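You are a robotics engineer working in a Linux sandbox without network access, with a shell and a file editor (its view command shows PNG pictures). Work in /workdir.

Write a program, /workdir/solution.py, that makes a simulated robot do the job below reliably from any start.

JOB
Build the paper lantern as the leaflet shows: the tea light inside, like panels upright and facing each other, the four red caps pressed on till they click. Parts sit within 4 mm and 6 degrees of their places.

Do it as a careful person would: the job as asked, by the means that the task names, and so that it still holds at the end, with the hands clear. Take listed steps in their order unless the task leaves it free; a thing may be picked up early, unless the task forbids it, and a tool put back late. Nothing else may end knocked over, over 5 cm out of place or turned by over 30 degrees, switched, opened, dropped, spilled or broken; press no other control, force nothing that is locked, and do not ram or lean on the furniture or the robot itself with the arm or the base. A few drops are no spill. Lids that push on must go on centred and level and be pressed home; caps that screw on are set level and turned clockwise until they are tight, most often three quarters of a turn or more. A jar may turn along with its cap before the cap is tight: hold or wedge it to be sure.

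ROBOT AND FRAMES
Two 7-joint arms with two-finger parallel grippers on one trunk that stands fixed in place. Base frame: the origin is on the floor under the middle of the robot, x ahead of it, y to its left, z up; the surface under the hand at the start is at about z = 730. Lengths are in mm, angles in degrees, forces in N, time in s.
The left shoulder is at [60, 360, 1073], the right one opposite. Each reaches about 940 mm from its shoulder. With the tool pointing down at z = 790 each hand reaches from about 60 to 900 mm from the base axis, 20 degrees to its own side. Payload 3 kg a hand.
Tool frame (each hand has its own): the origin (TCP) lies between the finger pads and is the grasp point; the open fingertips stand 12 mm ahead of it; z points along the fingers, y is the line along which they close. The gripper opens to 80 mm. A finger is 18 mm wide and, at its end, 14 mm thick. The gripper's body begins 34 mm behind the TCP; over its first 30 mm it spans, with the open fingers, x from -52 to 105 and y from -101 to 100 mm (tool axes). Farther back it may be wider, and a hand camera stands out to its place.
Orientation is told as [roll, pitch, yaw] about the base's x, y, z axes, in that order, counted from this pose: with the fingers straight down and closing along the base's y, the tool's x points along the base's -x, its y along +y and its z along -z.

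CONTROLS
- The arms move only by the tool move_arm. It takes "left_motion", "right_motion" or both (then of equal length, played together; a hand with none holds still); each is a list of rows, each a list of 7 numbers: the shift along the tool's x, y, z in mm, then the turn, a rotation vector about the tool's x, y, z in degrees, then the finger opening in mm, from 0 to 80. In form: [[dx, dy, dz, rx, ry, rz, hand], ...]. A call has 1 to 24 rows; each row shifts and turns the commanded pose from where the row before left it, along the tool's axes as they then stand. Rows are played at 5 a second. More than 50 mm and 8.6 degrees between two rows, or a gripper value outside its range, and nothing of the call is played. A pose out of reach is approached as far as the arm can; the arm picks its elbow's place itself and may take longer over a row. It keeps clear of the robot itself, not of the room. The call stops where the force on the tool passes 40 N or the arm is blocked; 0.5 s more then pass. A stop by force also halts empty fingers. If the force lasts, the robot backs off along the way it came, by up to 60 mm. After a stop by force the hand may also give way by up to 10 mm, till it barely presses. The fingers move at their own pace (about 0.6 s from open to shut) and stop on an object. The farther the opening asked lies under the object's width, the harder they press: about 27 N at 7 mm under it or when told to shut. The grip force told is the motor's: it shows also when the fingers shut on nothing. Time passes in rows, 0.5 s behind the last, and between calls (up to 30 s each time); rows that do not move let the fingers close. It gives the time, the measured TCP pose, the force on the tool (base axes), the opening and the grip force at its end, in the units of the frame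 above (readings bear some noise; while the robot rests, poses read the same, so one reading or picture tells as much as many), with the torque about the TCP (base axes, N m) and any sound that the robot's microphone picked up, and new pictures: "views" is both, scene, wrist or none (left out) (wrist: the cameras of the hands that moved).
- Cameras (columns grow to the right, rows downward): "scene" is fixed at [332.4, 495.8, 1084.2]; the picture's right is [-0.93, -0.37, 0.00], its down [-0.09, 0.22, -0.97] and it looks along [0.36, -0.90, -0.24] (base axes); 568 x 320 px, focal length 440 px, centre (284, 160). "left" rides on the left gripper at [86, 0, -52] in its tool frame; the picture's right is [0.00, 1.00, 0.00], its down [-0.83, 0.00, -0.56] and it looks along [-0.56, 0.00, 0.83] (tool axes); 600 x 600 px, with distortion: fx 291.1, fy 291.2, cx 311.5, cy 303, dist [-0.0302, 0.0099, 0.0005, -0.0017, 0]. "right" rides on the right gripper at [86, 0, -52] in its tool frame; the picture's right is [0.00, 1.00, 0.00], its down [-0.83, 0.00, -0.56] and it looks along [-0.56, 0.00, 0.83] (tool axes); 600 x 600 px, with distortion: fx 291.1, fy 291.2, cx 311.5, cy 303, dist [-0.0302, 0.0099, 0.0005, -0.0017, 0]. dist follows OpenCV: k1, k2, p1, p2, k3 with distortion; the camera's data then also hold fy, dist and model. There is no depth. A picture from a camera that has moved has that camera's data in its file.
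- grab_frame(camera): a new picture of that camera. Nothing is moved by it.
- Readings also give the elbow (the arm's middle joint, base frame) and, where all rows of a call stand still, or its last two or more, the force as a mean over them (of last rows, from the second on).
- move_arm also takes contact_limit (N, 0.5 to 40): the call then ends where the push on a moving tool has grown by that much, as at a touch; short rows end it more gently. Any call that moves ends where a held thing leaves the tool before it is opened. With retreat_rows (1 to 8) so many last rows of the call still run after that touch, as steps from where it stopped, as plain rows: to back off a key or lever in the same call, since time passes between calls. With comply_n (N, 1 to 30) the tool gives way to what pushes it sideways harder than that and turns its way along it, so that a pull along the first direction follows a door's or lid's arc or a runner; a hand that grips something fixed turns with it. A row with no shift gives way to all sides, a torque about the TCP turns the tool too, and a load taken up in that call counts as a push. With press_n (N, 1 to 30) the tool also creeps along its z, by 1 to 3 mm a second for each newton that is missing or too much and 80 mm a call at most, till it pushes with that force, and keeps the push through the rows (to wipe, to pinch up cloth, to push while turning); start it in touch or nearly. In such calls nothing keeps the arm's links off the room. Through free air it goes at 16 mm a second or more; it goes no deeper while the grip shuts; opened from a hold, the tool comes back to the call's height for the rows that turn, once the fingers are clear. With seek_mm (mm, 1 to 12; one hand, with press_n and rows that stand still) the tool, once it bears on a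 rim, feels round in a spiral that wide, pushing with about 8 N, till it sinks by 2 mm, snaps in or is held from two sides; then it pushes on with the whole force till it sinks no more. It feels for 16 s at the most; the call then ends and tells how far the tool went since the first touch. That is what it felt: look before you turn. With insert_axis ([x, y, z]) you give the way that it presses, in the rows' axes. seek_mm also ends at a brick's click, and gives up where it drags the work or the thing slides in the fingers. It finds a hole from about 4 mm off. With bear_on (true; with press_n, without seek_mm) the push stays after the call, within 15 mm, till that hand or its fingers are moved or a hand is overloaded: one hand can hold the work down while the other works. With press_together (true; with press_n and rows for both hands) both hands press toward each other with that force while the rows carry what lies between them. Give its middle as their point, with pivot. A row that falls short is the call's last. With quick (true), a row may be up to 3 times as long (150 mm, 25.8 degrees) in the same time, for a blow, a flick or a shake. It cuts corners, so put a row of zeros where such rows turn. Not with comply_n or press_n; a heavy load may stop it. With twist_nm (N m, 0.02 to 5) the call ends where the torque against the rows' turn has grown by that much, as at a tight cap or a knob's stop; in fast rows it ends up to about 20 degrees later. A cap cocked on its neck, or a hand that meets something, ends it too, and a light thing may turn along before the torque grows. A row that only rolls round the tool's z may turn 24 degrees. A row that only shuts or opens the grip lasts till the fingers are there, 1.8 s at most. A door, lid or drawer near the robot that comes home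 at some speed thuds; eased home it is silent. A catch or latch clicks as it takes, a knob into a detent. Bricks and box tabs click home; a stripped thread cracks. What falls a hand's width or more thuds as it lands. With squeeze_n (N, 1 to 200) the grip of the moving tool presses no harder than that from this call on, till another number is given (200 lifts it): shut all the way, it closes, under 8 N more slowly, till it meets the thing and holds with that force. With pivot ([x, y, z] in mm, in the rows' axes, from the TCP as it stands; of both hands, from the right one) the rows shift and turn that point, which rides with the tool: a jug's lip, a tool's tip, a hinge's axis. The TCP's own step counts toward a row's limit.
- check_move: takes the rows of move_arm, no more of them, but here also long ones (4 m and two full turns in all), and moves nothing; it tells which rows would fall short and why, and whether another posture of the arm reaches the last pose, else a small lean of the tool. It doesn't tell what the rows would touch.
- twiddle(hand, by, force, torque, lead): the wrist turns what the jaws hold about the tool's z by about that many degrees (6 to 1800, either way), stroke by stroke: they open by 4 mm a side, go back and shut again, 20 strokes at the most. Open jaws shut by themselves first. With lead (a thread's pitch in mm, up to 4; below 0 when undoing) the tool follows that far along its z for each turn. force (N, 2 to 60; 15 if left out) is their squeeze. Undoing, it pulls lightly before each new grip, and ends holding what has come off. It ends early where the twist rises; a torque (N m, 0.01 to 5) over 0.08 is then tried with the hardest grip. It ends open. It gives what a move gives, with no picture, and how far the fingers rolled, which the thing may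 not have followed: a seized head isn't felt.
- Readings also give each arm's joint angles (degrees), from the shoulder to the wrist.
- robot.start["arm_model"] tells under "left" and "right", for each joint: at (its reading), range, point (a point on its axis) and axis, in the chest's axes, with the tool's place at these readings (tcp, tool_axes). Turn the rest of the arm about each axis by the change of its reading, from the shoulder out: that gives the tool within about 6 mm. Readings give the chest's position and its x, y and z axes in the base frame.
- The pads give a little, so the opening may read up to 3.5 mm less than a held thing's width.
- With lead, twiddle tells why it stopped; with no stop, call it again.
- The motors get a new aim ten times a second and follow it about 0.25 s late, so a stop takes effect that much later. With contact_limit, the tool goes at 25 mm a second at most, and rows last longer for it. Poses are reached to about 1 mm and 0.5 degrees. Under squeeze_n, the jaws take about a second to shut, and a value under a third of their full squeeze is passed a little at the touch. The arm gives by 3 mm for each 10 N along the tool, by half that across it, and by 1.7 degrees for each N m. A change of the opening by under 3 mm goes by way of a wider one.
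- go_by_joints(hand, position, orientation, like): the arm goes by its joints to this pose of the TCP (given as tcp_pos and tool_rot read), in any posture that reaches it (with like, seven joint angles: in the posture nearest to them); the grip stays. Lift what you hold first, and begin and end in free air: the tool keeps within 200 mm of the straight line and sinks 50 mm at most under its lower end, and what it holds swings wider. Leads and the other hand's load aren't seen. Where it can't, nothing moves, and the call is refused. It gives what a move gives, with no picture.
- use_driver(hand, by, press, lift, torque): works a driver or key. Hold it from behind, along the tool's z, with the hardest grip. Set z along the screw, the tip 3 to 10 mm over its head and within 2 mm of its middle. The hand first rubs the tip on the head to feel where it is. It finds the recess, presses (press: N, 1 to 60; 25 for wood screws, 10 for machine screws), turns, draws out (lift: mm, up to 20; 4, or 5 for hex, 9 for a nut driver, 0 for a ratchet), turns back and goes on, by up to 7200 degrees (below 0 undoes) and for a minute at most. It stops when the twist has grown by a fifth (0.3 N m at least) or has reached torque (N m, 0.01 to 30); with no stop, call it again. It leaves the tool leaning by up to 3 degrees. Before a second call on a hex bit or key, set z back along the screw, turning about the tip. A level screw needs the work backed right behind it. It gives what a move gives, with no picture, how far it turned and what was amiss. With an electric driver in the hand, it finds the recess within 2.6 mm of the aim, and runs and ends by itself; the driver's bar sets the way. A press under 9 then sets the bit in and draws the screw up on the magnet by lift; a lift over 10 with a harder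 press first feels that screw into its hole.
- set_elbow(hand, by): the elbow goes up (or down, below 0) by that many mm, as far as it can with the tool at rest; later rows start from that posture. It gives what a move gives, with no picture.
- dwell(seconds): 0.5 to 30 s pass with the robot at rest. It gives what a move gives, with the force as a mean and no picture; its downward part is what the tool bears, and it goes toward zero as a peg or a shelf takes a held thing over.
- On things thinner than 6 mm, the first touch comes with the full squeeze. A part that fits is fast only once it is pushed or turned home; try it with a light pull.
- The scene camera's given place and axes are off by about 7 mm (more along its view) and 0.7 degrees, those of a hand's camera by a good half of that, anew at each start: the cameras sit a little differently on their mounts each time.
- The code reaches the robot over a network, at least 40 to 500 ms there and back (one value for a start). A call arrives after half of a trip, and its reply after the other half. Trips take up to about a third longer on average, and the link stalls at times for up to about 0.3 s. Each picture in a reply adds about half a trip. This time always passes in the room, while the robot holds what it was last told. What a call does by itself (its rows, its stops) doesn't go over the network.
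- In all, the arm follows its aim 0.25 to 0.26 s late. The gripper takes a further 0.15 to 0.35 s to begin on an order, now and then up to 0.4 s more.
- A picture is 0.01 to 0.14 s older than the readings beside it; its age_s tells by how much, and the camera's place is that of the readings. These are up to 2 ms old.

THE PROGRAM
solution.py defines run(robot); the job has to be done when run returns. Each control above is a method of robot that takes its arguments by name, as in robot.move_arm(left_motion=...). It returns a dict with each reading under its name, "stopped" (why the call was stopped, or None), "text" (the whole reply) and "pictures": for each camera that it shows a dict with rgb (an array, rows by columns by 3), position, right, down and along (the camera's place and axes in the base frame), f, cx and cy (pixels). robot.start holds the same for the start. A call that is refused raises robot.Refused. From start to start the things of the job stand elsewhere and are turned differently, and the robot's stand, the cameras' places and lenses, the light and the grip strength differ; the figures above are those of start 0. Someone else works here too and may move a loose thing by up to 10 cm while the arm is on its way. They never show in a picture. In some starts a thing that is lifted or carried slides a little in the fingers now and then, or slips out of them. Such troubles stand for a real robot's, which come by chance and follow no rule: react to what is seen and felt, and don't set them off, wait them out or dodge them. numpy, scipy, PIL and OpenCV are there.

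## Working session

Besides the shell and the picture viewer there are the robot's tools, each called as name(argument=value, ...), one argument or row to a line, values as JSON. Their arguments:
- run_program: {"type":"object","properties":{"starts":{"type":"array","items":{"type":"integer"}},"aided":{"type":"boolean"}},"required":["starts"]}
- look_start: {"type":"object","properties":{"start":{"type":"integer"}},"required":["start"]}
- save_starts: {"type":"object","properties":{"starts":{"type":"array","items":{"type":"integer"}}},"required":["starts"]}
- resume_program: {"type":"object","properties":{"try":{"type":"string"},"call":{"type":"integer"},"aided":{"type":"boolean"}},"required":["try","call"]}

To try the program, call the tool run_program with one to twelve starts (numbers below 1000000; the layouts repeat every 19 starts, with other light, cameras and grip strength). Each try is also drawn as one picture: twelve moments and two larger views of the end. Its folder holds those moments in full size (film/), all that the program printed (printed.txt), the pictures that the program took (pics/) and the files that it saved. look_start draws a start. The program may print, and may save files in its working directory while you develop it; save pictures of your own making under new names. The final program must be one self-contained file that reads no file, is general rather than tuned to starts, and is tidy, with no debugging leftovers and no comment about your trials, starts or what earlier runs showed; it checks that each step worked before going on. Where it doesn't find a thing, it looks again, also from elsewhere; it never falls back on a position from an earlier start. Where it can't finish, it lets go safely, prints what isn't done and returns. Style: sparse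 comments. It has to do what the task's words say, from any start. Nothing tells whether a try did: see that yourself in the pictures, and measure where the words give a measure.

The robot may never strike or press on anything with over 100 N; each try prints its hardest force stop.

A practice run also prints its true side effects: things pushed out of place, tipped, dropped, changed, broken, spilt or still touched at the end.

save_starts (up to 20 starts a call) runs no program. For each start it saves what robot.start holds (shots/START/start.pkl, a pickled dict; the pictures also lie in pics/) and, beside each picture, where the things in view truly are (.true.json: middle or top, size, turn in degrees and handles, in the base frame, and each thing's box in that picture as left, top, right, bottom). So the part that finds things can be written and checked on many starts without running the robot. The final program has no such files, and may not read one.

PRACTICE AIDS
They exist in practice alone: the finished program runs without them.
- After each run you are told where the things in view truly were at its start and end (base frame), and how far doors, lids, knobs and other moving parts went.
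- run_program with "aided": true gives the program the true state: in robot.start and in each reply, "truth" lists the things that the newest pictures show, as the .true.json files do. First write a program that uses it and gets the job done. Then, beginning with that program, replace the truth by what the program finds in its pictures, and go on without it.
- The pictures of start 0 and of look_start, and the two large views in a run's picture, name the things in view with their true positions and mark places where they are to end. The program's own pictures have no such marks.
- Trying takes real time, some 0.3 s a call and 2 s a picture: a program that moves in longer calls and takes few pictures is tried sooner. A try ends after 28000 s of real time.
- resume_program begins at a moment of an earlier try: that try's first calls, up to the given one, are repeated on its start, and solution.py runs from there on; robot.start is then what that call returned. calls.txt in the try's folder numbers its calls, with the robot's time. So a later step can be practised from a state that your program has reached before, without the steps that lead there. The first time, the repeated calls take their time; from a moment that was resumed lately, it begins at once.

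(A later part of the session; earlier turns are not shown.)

```bash
cd /workdir && cat src/c_vision.py
```

```text
# ---------------------------------------------------------------- vision

# Tests on log(red / green), log(blue / green) and green, once the camera's tint is taken off.
COLOURS = dict(
    brown=lambda u, v, g: (u - v > 0.2) & (u < 0.55) & (v > -0.45) & (g < 112),
    sheen=lambda u, v, g: (u - v > 0.05) & (u < 0.55) & (v > -0.45) & (g < 135),
    red=lambda u, v, g: u > 0.55,
    white=lambda u, v, g: (u - v > -0.07) & (u - v < 0.2) & (g > 135),
    blue=lambda u, v, g: v - u > 0.42,
    paper=lambda u, v, g: (u > 0.55) | (v - u > 0.3) | ((u - v > -0.12) & (u - v < 0.2) & (g > 120)),
)
BOARD_CHROMA = np.array([-0.095, 0.085])


def camera_pose(picture):
    u, _, v = np.linalg.svd(np.array([picture["right"], picture["down"], picture["along"]], float).T)
    T = at(*picture["position"])
    T[:3, :3] = u @ v
    return T


def sample(image, uv):
    flat = uv.reshape(-1, 2).astype(np.float32)
    count = len(flat)
    flat = np.pad(flat, ((0, -count % 1024), (0, 0))).reshape(-1, 1024, 2)
    out = cv2.remap(image, flat, None, cv2.INTER_LINEAR, borderMode=cv2.BORDER_CONSTANT)
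    return out.reshape(-1, *image.shape[2:])[:count].reshape(*uv.shape[:-1], *image.shape[2:])


class View:
    """A picture, its camera's pose and the solids that block its sight."""

    def __init__(self, picture, offset, tint, blocks):
        self.rgb = np.ascontiguousarray(picture["rgb"][..., :3], np.float32)
        self.tint = tint
        self.told = camera_pose(picture)
        self.eye = self.told @ offset
        self.focal = np.array([picture["f"], picture.get("fy", picture["f"])], float)
        self.centre = np.array([picture["cx"], picture["cy"]], float)
        self.dist = np.array(picture.get("dist", np.zeros(5)), float)
        self.blocks = blocks
        self.tensors = {}

    def within(self, frame, blocks=()):
        """The same picture told in another frame, with more things in the way."""
        other = copy.copy(self)
        other.eye = inv(frame) @ self.eye
        other.blocks = moved(inv(frame), self.blocks + list(blocks))
        return other

    def project(self, points):
        q = (points - self.eye[:3, 3]) @ self.eye[:3, :3]
        depth = np.maximum(q[..., 2], 1e-3)
        x, y = np.clip(q[..., 0] / depth, -1.9, 1.9), np.clip(q[..., 1] / depth, -1.9, 1.9)
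        k1, k2, p1, p2, k3 = self.dist
        r2 = x * x + y * y
        g = 1 + r2 * (k1 + r2 * (k2 + r2 * k3))
        bent = np.stack([x * g + 2 * p1 * x * y + p2 * (r2 + 2 * x * x),
                         y * g + 2 * p2 * x * y + p1 * (r2 + 2 * y * y)], -1)
        return bent * self.focal + self.centre

    def rays(self, uv):
        K = np.array([[self.focal[0], 0, self.centre[0]], [0, self.focal[1], self.centre[1]], [0, 0, 1]])
        flat = cv2.undistortPoints(np.array(uv, float).reshape(-1, 1, 2), K, self.dist).reshape(-1, 2)
        return unit(np.c_[flat, np.ones(len(flat))] @ self.eye[:3, :3].T)

    def on_level(self, uv, z):
        d = self.rays(uv)
        return self.eye[:3, 3] + d * ((z - self.eye[2, 3]) / np.minimum(d[:, 2], -1e-3))[:, None]

    def sees(self, points, grow=0.7, short=2.5):
        uv = self.project(points)
        inside = (uv > 4).all(1) & (uv < np.array(self.rgb.shape[1::-1]) - 5).all(1)
        ahead = (points - self.eye[:3, 3]) @ self.eye[:3, 2] > 15
        return inside & ahead & ~hidden(self.eye[:3, 3], points, self.blocks, grow, short)

    def chroma(self):
        logs = np.log(cv2.GaussianBlur(self.rgb, (0, 0), 0.8) + 6)
        return logs[..., (0, 2)] - logs[..., 1:2]

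    def mask(self, colour):
        u, v = np.moveaxis(self.chroma() - self.tint, 2, 0)
        mask = COLOURS[colour](u, v, self.rgb[..., 1]).astype(np.float32)
        return cv2.morphologyEx(mask, cv2.MORPH_CLOSE, np.ones((3, 3)))

    def tensor(self, blur):
        """Squared colour gradients relative to the brightness, as xx, xy, yy."""
        if blur not in self.tensors:
            soft = cv2.GaussianBlur(self.rgb, (0, 0), 0.8)
            level = soft.mean(2, keepdims=True) + 40
            gx, gy = (cv2.Sobel(soft, -1, a, 1 - a) / (8 * level) for a in (1, 0))
            J = np.dstack([(gx * gx).sum(2), (gx * gy).sum(2), (gy * gy).sum(2)])
            J /= (J[..., :1] + J[..., 2:]) + 0.04 ** 2
            self.tensors[blur] = cv2.GaussianBlur(J, (0, 0), blur)
        return self.tensors[blur]


def outline(shape, T, view):
    """Indices of the edge points that show in the view."""
    eye = carry(inv(T), view.eye[:3, 3])
    to_eye = unit(eye - shape.points)
    a, b = (to_eye * shape.n1).sum(1), (to_eye * shape.n2).sum(1)
    index = np.flatnonzero((a * b < 0) | (shape.drawn & (np.minimum(a, b) > 0.12)))
    points = shape.points[index]
    return index[view.sees(carry(T, points)) & ~hidden(eye, points, shape.screens, -0.2, 0.5)]


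def normals(view, points, along):
    uv = view.project(points)
    t = unit(view.project(points + 0.2 * along) - uv)
    return uv, np.stack([t[..., 1], -t[..., 0]], -1)


def match(shape, T, view, reach):
    """For each shown edge point, the nearest strong picture edge across it."""
    index = outline(shape, T, view)
    if not len(index):
        return index, np.zeros((0, 2)), np.zeros((0, 2)), 0
    uv, n = normals(view, carry(T, shape.points[index]), shape.along[index] @ T[:3, :3].T)
    s = span(reach + 3, 0.5)
    line = uv[:, None] + n[:, None] * s[:, None]
    t = n[:, None, ::-1] * (1, -1)
    colour = sum(sample(view.rgb, line + k * t) for k in (-0.8, 0, 0.8)) / 3
    slope = np.linalg.norm(gaussian_filter1d(colour, 1.3, axis=1, order=1), axis=2) * 2
    left, mid, right = slope[:, 4:-6], slope[:, 5:-5], slope[:, 6:-4]
    strength = mid / (colour.mean(2)[:, 5:-5] + 40)
    peak = (mid >= left) & (mid > right) & (strength > 0.025)
    worth = peak * np.sqrt(strength) * np.exp(-0.5 * (s[5:-5] / reach) ** 2)
    pick = np.arange(len(uv)), worth.argmax(1)
    shift = s[5:-5][pick[1]] + 0.25 * (left - right)[pick] / np.minimum((left - 2 * mid + right)[pick], -1e-6)
    found = worth[pick] > 0
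    return index[found], (uv + n * shift[:, None])[found], n[found], len(index)


def misfit(shape, T, view, matches):
    index, uv, n, _ = matches
    return ((view.project(carry(T, shape.points[index])) - uv) * n).sum(1)


def agreement(shape, T, views):
    """The share of the shown edge points that lie on a picture edge, and their number."""
    hits = shown = 0
    for view in views:
        matches = match(shape, T, view, 1.5)
        hits += np.exp(-0.5 * (misfit(shape, T, view, matches) / 0.8) ** 2).sum()
        shown += matches[3]
    return hits / max(shown, 25), shown


def refine(shape, T, views, pivot, spread, reaches=(3.5, 2.5, 1.5, 1.5)):
    """Fits the pose by steps in the pivot's axes, each held back by its spread (0 locks it)."""
    spread = np.array(spread, float)
    free = np.flatnonzero(spread)
    rest = inv(pivot) @ T
    x = np.zeros(6)
    for reach in reaches:
        matched = [match(shape, pivot @ step(x) @ rest, view, reach) for view in views]

        def errors(x):
            T = pivot @ step(x) @ rest
            return np.concatenate([misfit(shape, T, v, m) for v, m in zip(views, matched)])

        for _ in range(3):
            r = errors(x)
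            J = np.stack([(errors(x + 0.01 * np.eye(6)[i]) - r) / 0.01 for i in free], 1)
            w = 1 / (1 + (r / (0.35 * reach)) ** 2) ** 2
            prior = 1 / spread[free] ** 2
            x[free] -= np.linalg.solve(J.T @ (J * w[:, None]) + np.diag(prior), J.T @ (w * r) + prior * x[free])
    return pivot @ step(x) @ rest


def scores(shape, T, views, poses, blur):
    """How well picture edges run along the outline at each pose near T."""
    total, count = np.zeros(len(poses)), 0
    for view in views:
        index = outline(shape, T, view)
        index = index[::1 + len(index) // 130]
        if not len(index):
            continue
        count += len(index)
        for i in range(0, len(poses), 1500):
            R = poses[i:i + 1500, :3, :3].transpose(0, 2, 1)
            uv, n = normals(view, shape.points[index] @ R + poses[i:i + 1500, None, :3, 3], shape.along[index] @ R)
            J = sample(view.tensor(blur), uv)
            across = J[..., 0] * n[..., 0] ** 2 + 2 * J[..., 1] * n[..., 0] * n[..., 1] + J[..., 2] * n[..., 1] ** 2
            total[i:i + 1500] += (2 * across - J[..., 0] - J[..., 2]).sum(1)
    return total / max(count, 25)


def locate(shape, T, views, pivot, grid, spread, tries=5):
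    """Searches a grid of steps {axis: values} round T, then fits. Gives pose and agreement."""
    steps = np.zeros((int(np.prod([len(v) for v in grid.values()])), 6))
    steps[:, list(grid)] = list(itertools.product(*grid.values()))
    poses = pivot @ steps_of(steps) @ inv(pivot) @ T
    pace = np.ones(6)
    for axis, values in grid.items():
        pace[axis] = values[1] - values[0] if len(values) > 1 else 1
    pixels = max(v.focal[0] / norm(carry(T, shape.middle) - v.eye[:3, 3]) for v in views) * pace[min(grid)]
    score = scores(shape, T, views, poses, float(np.clip(round(pixels * 0.8) / 2, 0.5, 3)))
    best = (T, 0.0)
    for _ in range(tries):
        i = score.argmax()
        if score[i] <= 0:
            break
        score[(np.abs(steps - steps[i]) <= 2.1 * pace).all(1)] = -1
        fitted = refine(shape, poses[i], views, pivot @ at(*steps[i, :3]), spread)
        quality = agreement(shape, fitted, views)[0]
        if quality > best[1]:
            best = (fitted, quality)
    return best


def calibrate(views, base, base_known):
    """The camera's true place on its mount and the base's pose, from several views of the base."""
    shape = SHAPES["base"]
    grid = {0: span(11, 1), 1: span(11, 1), 5: span(3, 1)}
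    poses = [locate(shape, base, [view], base, grid, (5, 5, 6, 0.7, 0.7, 2))[0] for view in views]
    spread = np.array([6, 6, 6, 0.7, 0.7, 0.7] + [0.02 if base_known else 30] * 4)
    x = np.zeros(10)

    def placed(x):
        for view in views:
            view.eye = view.told @ step(x[:6])
        return base @ at(*x[6:9]) @ rz(x[9])

    for reach in (1.5, 3.0, 1.5, 1.5):
        matched = [match(shape, T, view, reach) for T, view in zip(poses, views)]

        def errors(x):
            T = placed(x)
            return np.concatenate([misfit(shape, T, v, m) for v, m in zip(views, matched)] + [0.5 * x / spread])

        x = least_squares(errors, x, loss="soft_l1", f_scale=0.5).x
        x = least_squares(errors, x, loss="cauchy", f_scale=0.5).x
        poses = [placed(x)] * len(views)
    return step(x[:6]), poses[0], [agreement(shape, poses[0], [view])[0] for view in views]


PAPER = np.array([[(x, 0, PANEL_HEIGHT / 2 + z) for x in span(36, 1)] for z in span(44, 1)])


def paper_in(view, pose):
    """A panel's print, straightened, without its shading and blank where it is hidden."""
    points = carry(pose, PAPER)
    seen = view.sees(points.reshape(-1, 3), 2.0).reshape(points.shape[:2]).astype(np.float32)
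    shade = np.log(sample(view.rgb[..., 1], view.project(points)) + 10) * seen
    return (shade - cv2.GaussianBlur(shade, (0, 0), 7) / (cv2.GaussianBlur(seen, (0, 0), 7) + 1e-6)) * seen


def likeness(a, b):
    """How alike two straightened prints are, from either face."""
    a = a[3:-3, 3:-3]
    return max(cv2.matchTemplate(np.ascontiguousarray(c), a, cv2.TM_CCORR).max() for c in (b, b[:, ::-1])) / (
        norm(a) * norm(b) + 1e-6)


class Silhouette:
    """Scores poses by how well the part would cover the patches of its colour that nothing known explains."""

    def __init__(self, shape, views, alike):
        self.shape, self.layers = shape, []
        for view in views:
            height, width = view.rgb.shape[:2]
            uv = np.stack(np.meshgrid(np.arange(1, width, 3), np.arange(1, height, 3)), -1)
            eye, rays = view.eye[:3, 3], view.rays(uv)
            known, twins = (cv2.resize(depths(eye, rays, *things).reshape(uv.shape[:2]).astype(np.float32),
                                       (width, height), interpolation=cv2.INTER_NEAREST)
                            for things in ((view.blocks, 0), (alike, 3)))
            doubt = view.mask("sheen") if shape.colour == "brown" else 0
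            gain = np.where(view.mask(shape.colour) > 0, twins > known + 5, 0.6 * (doubt - 1)).astype(np.float32)
            self.layers.append((view, np.dstack([cv2.GaussianBlur(gain, (0, 0), 1.5), cv2.dilate(known, np.ones((3, 3)))])))

    def gains(self, points):
        """Per view: what each point adds to the score, whether it shows, and the line of sight."""
        for view, layer in self.layers:
            sight = points - view.eye[:3, 3]
            far = np.linalg.norm(sight, axis=-1)
            gain, known = np.moveaxis(sample(layer, view.project(points)), -1, 0)
            shows = (far < known + 2) & (sight @ view.eye[:3, 2] > 15)
            yield gain * shows, shows, sight / far[..., None]

    def score(self, poses, of_shown=False):
        R = poses[:, :3, :3].transpose(0, 2, 1)
        points, areas = self.shape.skin @ R + poses[:, None, :3, 3], self.shape.areas @ R
        total = shown = 0
        for gain, shows, sight in self.gains(points):
            area = np.abs((areas * sight).sum(2))
            total, shown = total + (gain * area).sum(1), shown + (shows * area).sum(1)
        return total / (shown + 1 if of_shown else np.abs(self.shape.areas).sum() * len(self.layers) / 2)

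    def peaks(self, points, count):
        """The points that most views show in the part's colour, well apart."""
        worth = sum(gain for gain, _, _ in self.gains(points))
        for _ in range(count):
            if worth.max() > 0.7:
                near = np.linalg.norm(points - points[worth.argmax()], axis=1) < 1.2 * self.shape.size + 8
                yield np.average(points[near], 0, np.maximum(worth[near], 0) ** 4)
                worth[near] = -1

    def climb(self, poses, freedom=(1, 1, 1, 1, 1, 1), rounds=45):
        """Improves the poses by ever smaller random steps, keeping the better ones. Best first."""
        chance = np.random.default_rng(0)
        middle = at(*self.shape.middle)
        poses, score = poses @ middle, self.score(poses)
        for i, size in enumerate(np.geomspace(1, 0.08, rounds)):
            if i % 5 == 4:
                keep = np.argsort(-score)[:max(40, int(0.7 * len(poses)))]
                poses, score = poses[keep], score[keep]
            x = chance.normal(size=(len(poses), 6)) * (chance.random((len(poses), 6)) < 0.5) * freedom
            moves = steps_of(x * size * np.repeat((3 + 0.2 * self.shape.size, 25), 3))
            tried = moves @ poses
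            tried[:, :3, 3] = poses[:, :3, 3] + moves[:, :3, 3]
            worth = self.score(tried @ inv(middle))
            poses[worth > score], score = tried[worth > score], np.maximum(score, worth)
        order = np.argsort(-score)
        return poses[order] @ inv(middle), score[order]
```

```bash
cd /workdir && cat src/d_arm.py src/e_plan.py
```

```text
# ---------------------------------------------------------------- the arms

WRIST, WRIST_OFFSET, ARM_REACH, ROLL_RANGE = 207.0, 88.0, 712.0, 148.0
EASY = 12.0  # reach kept in reserve where there is a choice
NATURAL_POSTURE = [0, 0, 0, 125, 0, 55, 0]


def raised(T, height):
    return at(0, 0, height) @ T


def backed(T, height):
    """The tool raised, at first along the plane between its pads."""
    y = T[:3, 1]
    return at(*height * UP - y * (1, 1, 0) * y[2] * min(height, 45) / (1 - y[2] ** 2)) @ T


def tool_lean(T):
    return 180 - lean(T)


class Arm:
    def __init__(self, robot, state, side):
        self.robot, self.state, self.side = robot, state, side
        self.sign = 1 if side == "left" else -1
        self.shoulder = np.add(state["arm_model"][side]["point"][0], state["chest position"])
        self.read_pose()
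        self.mount = inv(self.pose) @ camera_pose(state["pictures"][side])
        self.offset, self.tint = np.eye(4), np.zeros(2)
        self.midway = 0.0  # the tool's y at which the camera sees the jaws meet
        self.opening = 80.0
        self.load = self.hold = None

    def read(self, name):
        return self.state[f"{self.side}_{name}"]

    def read_pose(self):
        self.pose = at(*self.read("tcp_pos"))
        self.pose[:3, :3] = Rotation.from_euler("xyz", self.read("tool_rot"), degrees=True).as_matrix() * (-1, 1, -1)

    @property
    def gap(self):
        return float(np.clip(self.read("finger_gap"), 0, 80))

    @property
    def twisted(self):
        """Whether the shoulder or the wrist has swung round, so that a joint's end is near."""
        joints = self.read("joint angles")
        return abs(joints[2]) > 80 or abs(joints[4]) > 110

    def solids(self):
        return moved(self.pose, HAND + finger_boxes(self.gap))

    def look(self):
        picture = self.robot.grab_frame(camera=self.side)["pictures"][self.side]
        self.pose = camera_pose(picture) @ inv(self.mount)
        return View(picture, self.offset, self.tint, moved(self.pose, PALM + finger_boxes(self.gap)))

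    def correct(self, view):
        view.eye, view.tint = view.told @ self.offset, self.tint
        return view

    def facing(self, point, yaw, tilt, distance, aside=0.0, below=0.0):
        """The tool pose from which the camera has the point at that place before it."""
        T = down(yaw, tilt)
        return at(*(point - carry(T @ self.mount, (aside, -below, distance)))) @ T

    def split(self, T):
        """A tool pose as position, swing off the vertical, and yaw counted within the wrist's range."""
        axis = np.cross(-UP, T[:3, 2])
        swing = unit(axis) * tool_lean(T)
        middle = self.middle_yaw(T)
        return np.r_[T[:3, 3], swing[:2], middle + wrap(heading(-(spin(-swing) @ T)[:3, 0]) - middle)]

    def middle_yaw(self, T):
        return heading(T[:3, 3] - self.shoulder) - 45 * self.sign

    def spare_reach(self, T):
        d = T[:3, 3] - WRIST * T[:3, 2] - self.shoulder
        along = d @ T[:3, 2]
        return ARM_REACH - math.hypot(along, math.sqrt(max(d @ d - along ** 2, 0)) - WRIST_OFFSET)

    def reaches(self, T, reserve=EASY):
        return self.spare_reach(T) >= reserve and abs(self.split(T)[5] - self.middle_yaw(T)) <= ROLL_RANGE

    def wrist(self, T):
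        """The wrist's housing with the tool at T. It bulges toward the other arm."""
        flange = T[:3, 3] - WRIST * T[:3, 2]
        axis = unit(np.cross(T[:3, 2], flange - self.shoulder))
        back = unit(np.cross(axis, UP))
        B = at(*flange + WRIST_OFFSET * np.cross(T[:3, 2], axis) + 20 * back + 35 * self.sign * axis)
        B[:3, :3] = np.c_[back, axis, np.cross(back, axis)]
        return B, np.array([60.0, 90.0, 54.0])

    def room(self, T, solids, opening, load=(), enough=30.0):
        """The least gap that the wrist, the hand and its load leave at pose T."""
        return clearance([self.wrist(T), *moved(T, [*PADDED_HAND, *finger_boxes(opening), *load])], solids, enough)

    def track(self, T):
        """Points under the arm, seen from above, with the tool at T."""
        return np.linspace(self.shoulder, T[:3, 3] - WRIST * T[:3, 2], 25)[:, :2]

    def over(self, T, height, lift=raised):
        """That far above T, and drawn in toward the shoulder if the arm would have to stretch for it."""
        high = lift(T, height)
        lacking = max(min(self.spare_reach(T), EASY) - self.spare_reach(high), 0)
        return at(*unit((self.shoulder - T[:3, 3]) * (1, 1, 0)) * 1.15 * lacking) @ high

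    def between(self, a, b, pace, turn=8.0):
        a, b = self.split(a), self.split(b)
        d = b - a
        count = max(1, math.ceil(max(norm(d[:3]) / pace, (norm(d[3:5]) + abs(d[5])) / turn)))
        return [at(*v[:3]) @ spin((v[3], v[4], 0)) @ down(v[5]) for v in np.linspace(a, b, count + 1)[1:]]

    def rows(self, path, pace, turn=8.0, pause=1, start=None):
        out, last = [], self.pose if start is None else start
        for goal in path:
            for T in self.between(last, goal, pace, turn):
                change = inv(last) @ T
                out.append([*map(float, change[:3, 3]), *map(float, turn_of(change)), self.opening])
                last = T
            out += self.still(pause)
        return out

    def still(self, count):
        return [[0.0] * 6 + [self.opening]] * count

    def can(self, path):
        rows = self.rows(path, 1000, 70, 0)[:24]
        try:
            return "fall short:" not in self.robot.check_move(**{self.side + "_motion": rows})["text"]
        except self.robot.Refused:
            return False

    def play(self, rows, **options):
        """Plays the rows and tells why they were stopped, if they were."""
        for i in range(0, len(rows), 24):
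            self.send(rows[i:i + 24], **options)
            stopped = self.state["stopped"]
            if self.load:
                self.feel_load(stopped)
            if stopped:
                return stopped
        return None

    def send(self, rows, **options):
        self.command(self.robot.move_arm, **{self.side + "_motion": rows}, **options)

    def command(self, control, **arguments):
        try:
            reply = control(**arguments)
        except self.robot.Refused as refusal:
            raise Trouble(f"a move was refused: {refusal}")
        self.state.update(reply)
        self.state["sounds"] += (reply.get("heard") or "").replace(",", " ").split()
        self.read_pose()

    def feel_load(self, stopped):
        part = self.load
        part.pose = self.pose @ self.hold
        if stopped:
            self.send(self.still(3))
        if self.gap < 1.5:
            self.load, part.lost = None, True
            raise Trouble(f"the {part.name} slipped out of the fingers")

    def go(self, *path, pace=40.0, **options):
        for way in (path, path[-1:]):
            stopped = self.play(self.rows(way, pace), **options)
            miss = inv(self.pose) @ path[-1]
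            if stopped or norm(miss[:3, 3]) < 8 and norm(turn_of(miss)) < 4:
                return stopped
        return "it fell short"

    def rise(self, height, pace=10.0):
        return self.go(self.over(self.pose, height, backed), pace=pace)

    def set_fingers(self, opening):
        self.opening = float(np.clip(opening, 0, 80))
        self.play(self.still(3))

    def align(self, goal, tip=(0, 0, 0), within=0.3):
        """Small yielding moves till the point `tip` of the tool is where the goal has it."""
        for attempt in range(8):
            error = carry(goal, tip) - carry(self.pose, tip)
            askew = norm(turn_of(inv(self.pose) @ goal)) > 0.6 + 0.15 * attempt
            if not askew and norm(error * (1, 1, 0.4)) < within + 0.03 * attempt:
                return True
            if askew or norm(error) > 8:
                self.go(goal, pace=8.0, contact_limit=8)
            else:
                self.play(self.rows([at(*error) @ self.pose], 4.0, pause=0), comply_n=5)
        return False

    def press(self, force, rows, **options):
        """Creeps straight down till it bears with that force, during the rows or that many still ones."""
        rows = self.still(rows) if isinstance(rows, int) else rows
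        for i in range(0, len(rows), 24):
            axis = [float(v) for v in -self.pose[2, :3]]
            if self.play(rows[i:i + 24], press_n=force, insert_axis=axis, **options):
                return

    def touch_down(self, goal):
        """Feels for the surface at that pose and tells how much higher it is, or None if it is not there."""
        if self.go(raised(goal, 3.5), pace=4.0, contact_limit=3):
            return None
        self.align(raised(goal, 2.5), within=0.6)
        self.press(2, 12)
        self.play(self.still(1))
        height = self.pose[2, 3] - goal[2, 3]
        return height if abs(height) < 2.5 else None

    def route(self, goal, solids, opening):
        """Up, across and down again, no higher than needed. None if there is no such way."""
        load = moved(self.hold, self.load.shape.solids) if self.load else ()
        opening = self.gap if self.load else max(self.gap, opening)
        start, tight, wanted = self.pose, [], 24 if self.load else 16
        at_start, at_goal = (self.room(T, solids, opening, load) for T in (start, goal))

        def least(a, b, needed):
            gap = 30.0
            for T in self.between(a, b, 15, 8):
                gap = min(gap, self.room(T, solids, opening, load))
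                if gap < needed:
                    break
            return gap

        def ways():
            for lift in (0, 20, 45, 70, 100, 130, 165, 200, 240):
                level = max(start[2, 3], goal[2, 3]) + lift
                a, b = (self.over(T, level - T[2, 3]) for T in (start, goal))
                if least(start, a, -50) < min(at_start - 1.5, 3) or least(goal, b, -50) < min(at_goal - 1.5, 3):
                    continue
                gap = min(least(a, b, 5), self.room(a, solids, opening, load))
                path = [T for T, end in ((a, start), (b, goal)) if norm(T[:3, 3] - end[:3, 3]) > 3] + [goal]
                if gap >= wanted:
                    yield path
                elif gap >= 5:
                    tight.append((gap, path))
            yield from (path for _, path in sorted(tight, key=lambda way: -way[0]))

        return next((path for path in itertools.islice(ways(), 4) if self.can(path)), None)


# ---------------------------------------------------------------- where to grip

ROUND = tuple(range(0, 360, 15))
TILTS = sorted(range(-55, 56, 5), key=abs)


MAKESHIFT, ANY_COST = 125, 260


def grips_of(kind):
    """Tool poses in the part's frame that hold it, each with a cost."""
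    if kind == "frame":
        return [(abs(tilt) + extra, at(-PITCH - 1, 0, z) @ down(yaw, tilt)) for yaw in (90, -90)
                for tilt in TILTS[:7] for z, extra in ((4, 0), (7, 2), (10, 4), (13.5, 8), (15, 12))]
    if kind == "panel":
        return [(abs(tilt) + 0.6 * abs(x), at(x, 0, PANEL_HEIGHT - 8) @ down(0, tilt))
                for tilt in TILTS for x in (0, -14, 14, -28, 28)]
    heights = dict(light=(21, 23, 24.5), post=(96, 99, 102), cap=(15, 16.5, 18.5))[kind]
    return [(0.5 * abs(tilt) + 2 * i, at(0, 0, z) @ down(0, tilt)) for tilt in TILTS for i, z in enumerate(heights)]


def makeshift_grips(kind):
    """Grips that serve only to set a fallen part right: on any edge of a panel, and across anything that lies."""
    if kind == "frame":
        return []
    if kind == "panel":
        halves = (PANEL_HALF, PANEL_HEIGHT / 2)
        return [(MAKESHIFT + 0.1 * abs(tilt - 45 * x), at(0, 0, halves[1]) @ ry(90 * edge)
                 @ at(x * (halves[edge % 2] - 11), 0, halves[1 - edge % 2] - 8) @ down(0, tilt))
                for edge in range(4) for x in (0, -0.5, 0.5, -1, 1) for tilt in (0, -15, 15, -30, 30, -45, 45, -55, 55)]
    offsets, heights = dict(light=((0, 5), (17, 10, 21)), post=((5, 8), (90, 70, 50, 20)), cap=((6, 8.5), (13, 9, 17)))[kind]
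    return [(MAKESHIFT + 0.5 * x + i, at(side * x, 0, z) @ down(0, side * tilt)) for side in (-1, 1)
            for tilt in (35, 45, 55, 70, 90, 110, 135) for x in offsets for i, z in enumerate(heights)]


# Per kind: its width between the pads, and the turns that leave it unchanged.
KINDS = dict(base=(0, (0,)), light=(38, ROUND), post=(20, (0, 90, 180, 270)), panel=(4, (0, 180)),
             frame=(26, (0, 90, 180, 270)), cap=(17.4, ROUND))
GRIPS = {kind: sorted((option for option in grips_of(kind) + makeshift_grips(kind)
                       if clearance(moved(option[1], HAND), SHAPES[kind].solids) > 0.9), key=lambda option: option[0])
         for kind in KINDS if kind != "base"}


class Part:
    def __init__(self, kind, name, pose=None):
        self.kind, self.name, self.pose, self.shape = kind, name, pose, SHAPES[kind]
        self.width, self.turns = KINDS[kind]
        self.lost = pose is None
        self.seat, self.clicked = None, False

    def solids(self):
        return moved(self.pose, self.shape.solids)

    @property
    def middle(self):
        return carry(self.pose, self.shape.middle)

    @property
    def top(self):
        return carry(self.pose, self.shape.corners)[:, 2].max()

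    @property
    def fallen(self):
        return lean(self.pose) > 12

    def posed(self, pose):
        return Part(self.kind, self.name, pose)

    def miss(self, pose):
        """How far the part is from that pose, in mm and degrees."""
        turns = [lean(inv(pose) @ self.pose)]
        if self.turns != ROUND:
            turns.append(abs(wrap(heading((inv(pose) @ self.pose)[:3, 0]), 360 / len(self.turns))))
        return norm(self.middle - carry(pose, self.shape.middle)), max(turns)


class Seat:
    """A place for a part, how far the part goes into or over it, and whether it is in the lantern."""

    def __init__(self, pose, entry, final=True):
        self.pose, self.entry, self.final = pose, entry, final


Stance = collections.namedtuple("Stance", "cost part tool opening")
Plan = collections.namedtuple("Plan", "cost arm part seat take leave grip")


def stances(arm, part, pose, grip, rise, cants=(0,)):
    """The tool poses within reach for a grip on the part at `pose`, cheapest first."""
    found = []
    for turn, cant in itertools.product(part.turns, cants):
        T = pose @ rz(turn) @ grip @ rx(cant)
        spare = min(arm.spare_reach(T), arm.spare_reach(raised(T, rise)))
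        if spare >= 0 and tool_lean(T) < 62 and arm.reaches(T, 0):
            roll = abs(arm.split(T)[5] - heading(T[:3, 3] - arm.shoulder))
            stretch = 0.5 * max(0, EASY + 10 - spare) + 42 * (spare < EASY)
            cost = 0.25 * tool_lean(T) + 0.03 * roll + stretch + 1.5 * abs(cant)
            found.append(Stance(cost, pose @ rz(turn), T, 0))
    return sorted(found, key=lambda s: s.cost)


def roomiest(arm, options, width, solids, limit):
    """The cheapest stance once tight room is counted in, if any stays under the limit."""
    best = None
    for option, (extra, dear) in itertools.product(options, ((13, 0), (6, 6))):
        cost = option.cost + dear
        if cost >= limit or arm.room(option.tool, solids, width + extra, enough=1) < 0.8:
            continue
        gap = 7.0
        for height in (7, 20, 40, 65, 95, 130):
            gap = min(gap, arm.room(backed(option.tool, height), solids, width + extra, enough=7))
            if gap < 0.5:
                break
        cost += 4 * (7 - gap) + 60 * (gap < 2)
        if gap >= 0.5 and cost < limit:
            best, limit = option._replace(cost=cost, opening=width + extra), cost
    return best


def plan_move(arm, part, seat, solids, limit=120.0, barred=()):
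    """The best way for the arm to take the part to the seat, or None."""
    best = None
    cants = (0, -5, 5, -10, 10) if part.kind == "cap" and limit > 50 and not part.fallen else (0,)
    for index, (cost, grip) in enumerate(GRIPS[part.kind]):
        if cost >= limit:
            break
        if index in barred:
            continue
        takes = stances(arm, part, part.pose, grip, 25, cants)
        leaves = stances(arm, part, seat.pose, grip, seat.entry + 14)
        if not takes or not leaves:
            continue
        take = roomiest(arm, takes, part.width, solids, limit - cost - leaves[0].cost)
        leave = take and roomiest(arm, leaves, part.width, solids, limit - cost - take.cost)
        if leave:
            limit = cost + take.cost + leave.cost
            best = Plan(limit, arm, part, seat, take, leave, index)
    return best
```

```bash
cd /workdir && cat src/f_job.py
```

```text
# ---------------------------------------------------------------- looking round

TABLE_LEVEL = 730.0
SURE = 0.55
# Views of the base: yaw, tilt, distance, and how far aside and below it lies in the picture.
RIGHT_LOOKS = ((0, -28, 240, 0, 40), (0, 8, 240, 60, 0), (-70, 25, 200, 0, 0), (-75, 0, 240, -60, 10),
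               (20, -10, 165, 0, 10), (90, 0, 220, 50, 20))
LEFT_LOOKS = ((-10, -30, 270, 30, 30), (-25, -15, 330, -40, 0), (-20, -38, 230, 0, 30), (-50, -20, 340, 0, 0))
# Views of the table: the point looked at, in the base's frame, then yaw and tilt.
LOOKOUTS = ((0, -250, 0, 10), (-20, 210, 90, 15), (-40, 200, 10, 0), (-220, -20, 0, 25), (40, 0, -60, 20),
            (-200, -280, -30, 20), (40, 90, 100, 25), (-220, 240, 45, 20), (60, -160, 60, 20), (60, 240, 50, -10))


def base_in(view):
    """The base's pose from one picture alone, or None."""
    shape = SHAPES["base"]
    silhouette = Silhouette(shape, [view.within(np.eye(4), [box((0, 3000), (-3000, 3000), (0, TABLE_LEVEL))])], [])
    points = np.mgrid[350:1050:8, -750:450:8, TABLE_LEVEL + 35:TABLE_LEVEL + 36].reshape(3, -1).T
    best, needed = None, 0.8
    for peak in silhouette.peaks(points, 16):
        T = silhouette.climb(np.array([at(*peak) @ rz(yaw) for yaw in span(40, 2)]), (1, 1, 0, 0, 0, 1))[0][0]
        T = T @ rz(wrap(heading(T[:3, 0]), 90) - heading(T[:3, 0]))
        pose, quality = locate(shape, T, [view], T, {0: span(9, 1.5), 1: span(9, 1.5), 5: span(7, 1.75)}, (5, 5, 8, 0, 0, 3), 3)
        note("base", quality)  #D
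        if quality > needed:
            best, needed = pose, quality
    return best


class Workshop:
    """Knows where the parts are, and finds them again."""

    def __init__(self, robot):
        self.state = dict(robot.start, sounds=[])
        self.right, self.left = (Arm(robot, self.state, side) for side in ("right", "left"))
        self.base = Part("base", "base")
        self.parts = [self.base]
        self.board = self.built_on = None
        self.shoved = []
        self.prints = collections.defaultdict(list)

    def other(self, arm):
        return self.left if arm is self.right else self.right

    def solids(self, *without):
        if self.board is None:
            return []
        known = [part for part in self.parts if part.pose is not None and part not in without]
        return moved(self.board, FIXTURES) + [solid for part in known for solid in part.solids()]

    def obstacles(self, arm, *without):
        other = [(B, half + 12) for B, half in self.other(arm).solids()]
        return self.solids(arm.load, *without) + other

    def floor(self, points):
        """The height of the board or the table under each point."""
        below = np.c_[points[:, :2], np.full(len(points), self.board[2, 3] - BASE_HEIGHT - 4)]
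        off_board = distances(below, moved(self.board, [BOARD])) > 0
        return self.board[2, 3] - BASE_HEIGHT - BOARD_THICK * off_board

    def look(self, arm):
        view = arm.look()
        view.blocks += self.other(arm).solids()
        return view

    def among(self, views, part):
        solids = self.solids(part)
        return [view.within(np.eye(4), solids) for view in views]

    def travel(self, arm, goal, opening=None, untwist=True):
        """Moves the hand clear of all known things, and tells whether it got there."""
        if untwist:
            self.untwist(arm)
        opening = arm.opening if opening is None or arm.load else opening
        path = arm.route(goal, self.obstacles(arm), opening)
        if path is None:
            return False
        arm.opening = float(opening)
        stopped = arm.go(*path)
        note("travel stopped", arm.side, stopped) if stopped else 0  #D
        return not stopped

    def park(self, arm, ahead=350):
        goal = at(*arm.shoulder + (ahead, 70 * arm.sign, 0)) @ down()
        if norm(arm.pose[:3, 3] - goal[:3, 3]) > 30 and not self.travel(arm, goal, untwist=False):
            arm.go(arm.over(arm.pose, max(0, goal[2, 3] - 40 - arm.pose[2, 3])), goal, contact_limit=10)
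        return goal

    def untwist(self, arm):
        """Takes a wound-up arm back to its natural posture, high over the table."""
        if arm.twisted and not arm.load:
            note("untwist", arm.side, arm.read("joint angles"))  #D
            place = self.park(arm, 500)[:3, 3]
            if arm.pose[2, 3] > place[2] - 80:
                arm.command(arm.robot.set_elbow, hand=arm.side, by=200)
                arm.command(arm.robot.go_by_joints, hand=arm.side, position=place.tolist(), orientation=[0, 0, 0],
                            like=NATURAL_POSTURE)

    def ready(self, arm):
        self.park(self.other(arm))
        self.untwist(arm)

    def face(self, arm, part, unlike=(), ranges=(190, 240, 300)):
        """Brings the arm's camera to a clear view of the part, from a side other than the `unlike` views."""
        points = carry(part.pose, part.shape.skin[::1 + len(part.shape.skin) // 40])
        sight = self.solids(part) + self.other(arm).solids()
        solids = self.obstacles(arm)
        yaw_now = arm.split(arm.pose)[5]
        other = self.other(arm).track(self.other(arm).pose)
        options = []
        for yaw, tilt, distance in itertools.product(range(-180, 180, 15), (-45, -30, -15, 0, 15, 30), ranges):
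            T = arm.facing(part.middle, yaw, tilt, distance)
            if not arm.reaches(T, EASY + 10) or cdist(arm.track(T), other).min() < 200:
                continue
            eye = (T @ arm.mount)[:3, 3]
            line = unit(eye - part.middle)
            cost = 60 * hidden(eye, points, sight, 0, 3).mean() + 0.06 * distance + 0.1 * abs(tilt)
            cost += 0.03 * abs(arm.split(T)[5] - yaw_now)
            cost += sum(120 * max(0, line @ unit(view.eye[:3, 3] - part.middle) - 0.75) for view in unlike)
            if part.kind == "panel":
                cost += 70 * max(0, 0.65 - abs(line @ part.pose[:3, 1]))
            options.append((cost, T))
        roomy = (T for _, T in sorted(options, key=lambda o: o[0]) if arm.room(T, solids, 80) >= 22)
        return any(self.travel(arm, T, 80) for T in itertools.islice(roomy, 6))

    def find_base(self):
        arm = self.right
        for ahead, aside in ((500, 130), (480, -80), (430, 330), (380, 130)):
            if self.travel(arm, at(*arm.shoulder + (ahead, aside, 10)) @ down(0, 12), 80):
                view = self.look(arm)
                self.board = self.base.pose = base_in(view)
                if self.board is not None:
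                    self.base.lost = False
                    return view
        raise Trouble("the base was not found")

    def calibrate(self, arm, looks):
        """Measures how the arm's camera sits and what its tint is. The first arm also fixes the base's pose."""
        views, before = [], self.base.pose
        for yaw, tilt, *place in looks:
            T = arm.facing(before[:3, 3], yaw + heading(before[:3, 0]), tilt, *place)
            if arm.reaches(T) and arm.room(T, self.obstacles(arm), 80) >= 20 and self.travel(arm, T, 80):
                views.append(self.look(arm))
        if len(views) < 2:
            raise Trouble(f"the {arm.side} camera could not get a look at the base")
        clear = self.among(views, self.base)
        arm.offset, pose, qualities = calibrate(clear, before, arm is self.left)
        note("calibrated", arm.side, six(arm.offset), six(pose), qualities)  #D
        if np.median(qualities) < 0.75:
            raise Trouble(f"the {arm.side} camera's pictures do not agree on the base")
        if arm is self.right:
            self.board = self.built_on = pose
            for part in self.parts:
                if part.pose is not None:
                    part.pose = pose @ inv(before) @ part.pose
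        board = carry(pose, [(x, y, -BASE_HEIGHT) for x in range(-190, 120, 12) for y in range(-170, 120, 12)])
        shades = [sample(v.chroma(), v.project(board))[v.sees(board)] for v in self.among(views, None)]
        arm.tint = np.median(np.vstack(shades), 0) - BOARD_CHROMA
        return [arm.correct(view) for view in views]

    def refit(self, part, views, search=6.0, spread=(3, 3, 0.5, 0.7, 0.7, 2)):
        """Fits the part near where it is thought to be, and tells whether it is there."""
        views = self.among(views, part)
        pivot, grid = at(*part.middle), {0: span(search, 1), 1: span(search, 1)}
        racked = [T for T in self.board @ np.array(PANEL_SLOTS) if part.kind == "panel"
                  and norm(carry(inv(T), part.middle) - 50 * UP) < 14 and abs(T[:3, 1] @ part.pose[:3, 1]) > 0.99]
        if racked:
            pivot, grid, spread = racked[0], {0: span(8, 1), 3: span(5, 0.5)}, (3, 0.7, 0.4, 2, 0.3, 0.7)
        pose = refine(part.shape, part.pose, views, pivot, spread)
        quality = agreement(part.shape, pose, views)[0]
        if quality < 0.72 or racked:
            pose, quality = max((pose, quality), locate(part.shape, part.pose, views, pivot, grid, spread, 3),
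                                key=lambda f: f[1])
        note("refit", part.name, six(inv(pivot) @ pose @ inv(part.pose) @ pivot), quality)  #D
        show(part, pose, views)  #D
        if quality >= SURE:
            part.pose, part.lost = pose, False
        return quality >= SURE

    def search(self, part, views, near=None, standing=False):
        """The part's likely poses with their agreement, all over the table or near a point."""
        shape, views = part.shape, self.among(views, part)
        wooden = shape.colour == "brown"
        unlike = [other for other in self.parts if other is part or (other.shape.colour == "brown") != wooden]
        alike = moved(self.board, [LEAFLET, BACKDROP] + STANDS * wooden) + self.solids(*unlike)[len(FIXTURES):]
        silhouette = Silhouette(shape, views, alike)

        def guesses(point):
            if standing:
                poses = np.array([at(*point) @ rz(yaw) for yaw in range(0, 90, 2)])
            else:
                poses = at(*point) @ steps_of(np.c_[np.zeros((500, 3)), Rotation.random(500, 0).as_rotvec(degrees=True)])
            poses, fills = silhouette.climb(poses @ at(*-shape.middle), (1, 1, 1, not standing, not standing, 1))
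            poses = list(poses[fills > max(0.03, 0.6 * fills[0])])
            if poses and part.turns == ROUND:
                middle = carry(poses[0], shape.middle)
                poses.insert(0, at(*middle[:2], self.floor(middle[None])[0]))
            return poses

        if near is None:
            points = carry(self.board, np.mgrid[-400:200:7, -520:520:7, -30:130:9].reshape(3, -1).T)
            groups = map(guesses, silhouette.peaks(points, 5))
            if part.kind == "post" and not standing:
                groups = [self.across_base(shape, views), *groups]
        else:
            groups = [[part.pose, *guesses(near)]]
        for poses in filter(None, groups):
            pose, quality = self.best_fit(part, poses, views, standing)
            cover = silhouette.score(pose[None], of_shown=True)[0]
            note("cover", cover)  #D
            if cover > -0.05 and self.may_rest(part, pose):
                yield pose, quality

    def may_rest(self, part, pose):
        """Whether the part would neither float nor be sunk into the floor at that pose."""
        points = carry(pose, part.shape.corners)
        return ((points[:, 2] - self.floor(points)).min() > -7 - BOARD_THICK * (part.kind == "panel")
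                and clearance(part.posed(pose).solids(), self.solids(part)) < 7)

    def across_base(self, shape, views):
        """Where a post might lie on the base. Their colour is the same, so only edges can tell."""
        shifts = np.array([at(along, across) for along in span(72, 8) for across in span(66, 2)])
        found = []
        for yaw in range(0, 180, 3):
            axes = self.base.pose @ at(0, 0, 10) @ rz(yaw)
            lying = ry(90) @ at(*-shape.middle)
            poses = axes @ shifts @ lying
            score = scores(shape, axes @ at(0, 40) @ lying, views, poses, 1.5)
            found.append((score.max(), poses[score.argmax()]))
        return [pose for _, pose in sorted(found, key=lambda f: -f[0])[:8]]

    def best_fit(self, part, poses, views, standing):
        """Fits the edges from each distinct pose, and the opposite one, and keeps the best."""
        shape, fits, tried = part.shape, [], []
        middle = at(*shape.middle)
        if not standing:
            poses = [T @ middle @ rx(turn) @ inv(middle) for T in poses for turn in (0, 180)]
        for T in poses:
            if len(tried) < (3 if standing else 24) and all(
                    np.greater(part.posed(T).miss(other), (3, 400 / (shape.size + 8))).any() for other in tried):
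                tried.append(T)
                pivot = at(*carry(T, shape.middle))
                spread = (4, 4, 4, 1, 1, 4) if standing else (4, 4, 4, 8, 8, 8)
                T = locate(shape, T, views, pivot, {axis: span(4, 2) for axis in range(3)}, spread, 1)[0]
                T = refine(shape, T, views, pivot, spread)
                fits.append((T, agreement(shape, T, views)[0]))
        pose, quality = max(fits, key=lambda fit: fit[1] + 0.03 * (lean(fit[0]) < 10) + self.may_rest(part, fit[0]))
        note("search", part.name, carry(pose, shape.middle), pose[:3, 2], quality, sorted((round(f[1], 2), round(lean(f[0]))) for f in fits)[::-1][:5])  #D
        show(part, pose, views)  #D
        return pose, quality

    def examine(self, part, needed=SURE):
        """Measures the part's pose closely from several sides, and tells whether it is there."""
        arm, views = self.left if part.middle[1] > 130 else self.right, []
        self.park(self.other(arm))
        for _ in range(3):
            if self.face(arm, part, views, (part.shape.size + 130, 240, 300)):
                views.append(self.look(arm))
        for pose, quality in self.search(part, views, part.middle) if views else ():
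            if quality >= needed:
                self.settle(part, pose)
                if part.kind == "panel":
                    self.tell_top(part, views)
                return True
        return False

    def settle(self, part, pose):
        """Takes the pose over. A round part is turned to have its y level, and the base takes its load along."""
        if part.turns == ROUND:
            pose = pose @ rz(heading(-pose[2, :2]))
        if part is self.base:
            pose = at(*pose[:2, 3], self.board[2, 3]) @ rz(heading(self.board[:3, 0]) + wrap(
                heading(pose[:3, 0]) - heading(self.board[:3, 0]), 90))
            change = pose @ inv(self.built_on)
            for other in self.parts:
                if other.seat:
                    other.pose, other.seat = change @ other.pose, Seat(change @ other.seat.pose, other.seat.entry)
            self.built_on = pose
        part.pose, part.lost = pose, False

    def tell_top(self, panel, views):
        """Turns the panel's pose over if its print shows that it is the other way up."""
        papers = [paper_in(view, panel.pose) for view in self.among(views, panel)]
        same, flipped = (np.sum(np.sort([likeness(paper[::way], known) for paper in papers
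                                         for known in self.prints[panel.name]])[-3:]) for way in (1, -1))
        note("top", same / 3, flipped / 3)  #D
        if flipped > same:
            panel.pose = panel.pose @ at(0, 0, PANEL_HEIGHT) @ rx(180)

    def look_out(self, x, y, yaw, tilt):
        self.park(self.left)
        T = self.right.facing(carry(self.board, (x, y, -BASE_HEIGHT)), yaw, tilt, 380)
        return [self.look(self.right)] if self.right.reaches(T) and self.travel(self.right, T, 80) else []

    def find(self, part):
        """Looks where the part was, then from more and more places, till it is found."""
        if part.pose is not None and self.examine(part):
            return
        part.pose, part.lost, views = None, True, []
        for count, lookout in enumerate(LOOKOUTS, 1):
            views += self.look_out(*lookout)
            if views and count in (5, len(LOOKOUTS)):
                for part.pose, _ in sorted(self.search(part, views), key=lambda fit: -fit[1])[:3]:
                    if self.examine(part, SURE + 0.12 * (count == 5)):
                        return
                part.pose = None
        raise Trouble(f"the {part.name} was not found")

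    def survey(self):
        self.park(self.left)
        overview = self.find_base()
        B = self.base.pose
        self.posts = [Part("post", "post", B @ slot) for slot in POST_SLOTS]
        self.panels = [Part("panel", "panel", B @ slot) for slot in PANEL_SLOTS]
        self.frame = Part("frame", "top frame", B @ FRAME_SLOT)
        self.light = Part("light", "tea light")
        self.caps = [Part("cap", "cap") for _ in range(4)]
        self.parts += [*self.posts, *self.panels, self.frame, self.light, *self.caps]

        views = self.calibrate(self.right, RIGHT_LOOKS) + [self.right.correct(overview)]
        for lookout in LOOKOUTS[:3]:
            views += self.look_out(*lookout)
        self.park(self.right)
        views += self.calibrate(self.left, LEFT_LOOKS)
        self.park(self.left)

        for part in self.parts[1:]:
            if part.pose is None or not self.refit(part, views, 4, (2, 2, 0.3, 2, 2, 2)):
                fits = self.search(part, views, standing=True)
                part.pose = next((pose for pose, quality in fits if quality >= SURE), None)
                part.lost = part.pose is None
        for panel in self.panels:
            if panel.lost:
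                self.find(panel)
                views += [self.look(self.right), self.look(self.left)]
            self.read_print(panel, views)
        note([(p.name, six(inv(self.base.pose) @ p.pose)) for p in self.parts if not p.lost])  #D

    def read_print(self, panel, views):
        """Names an upright panel by its colour, and remembers how its print looks."""
        points, views = carry(panel.pose, PAPER[::4, ::4].reshape(-1, 3)), self.among(views, panel)
        shares = {"red": 0.0, "blue": 0.0}
        for view, colour in itertools.product(views, shares):
            squareness = (unit(view.eye[:3, 3] - panel.middle) @ panel.pose[:3, 1]) ** 2
            shares[colour] += squareness * sample(view.mask(colour), view.project(points))[view.sees(points)].sum()
        panel.name = "blossom panel" if shares["red"] > shares["blue"] else "wave panel"
        self.prints[panel.name] += sorted((paper_in(view, panel.pose) for view in views), key=norm)[-3:]
```

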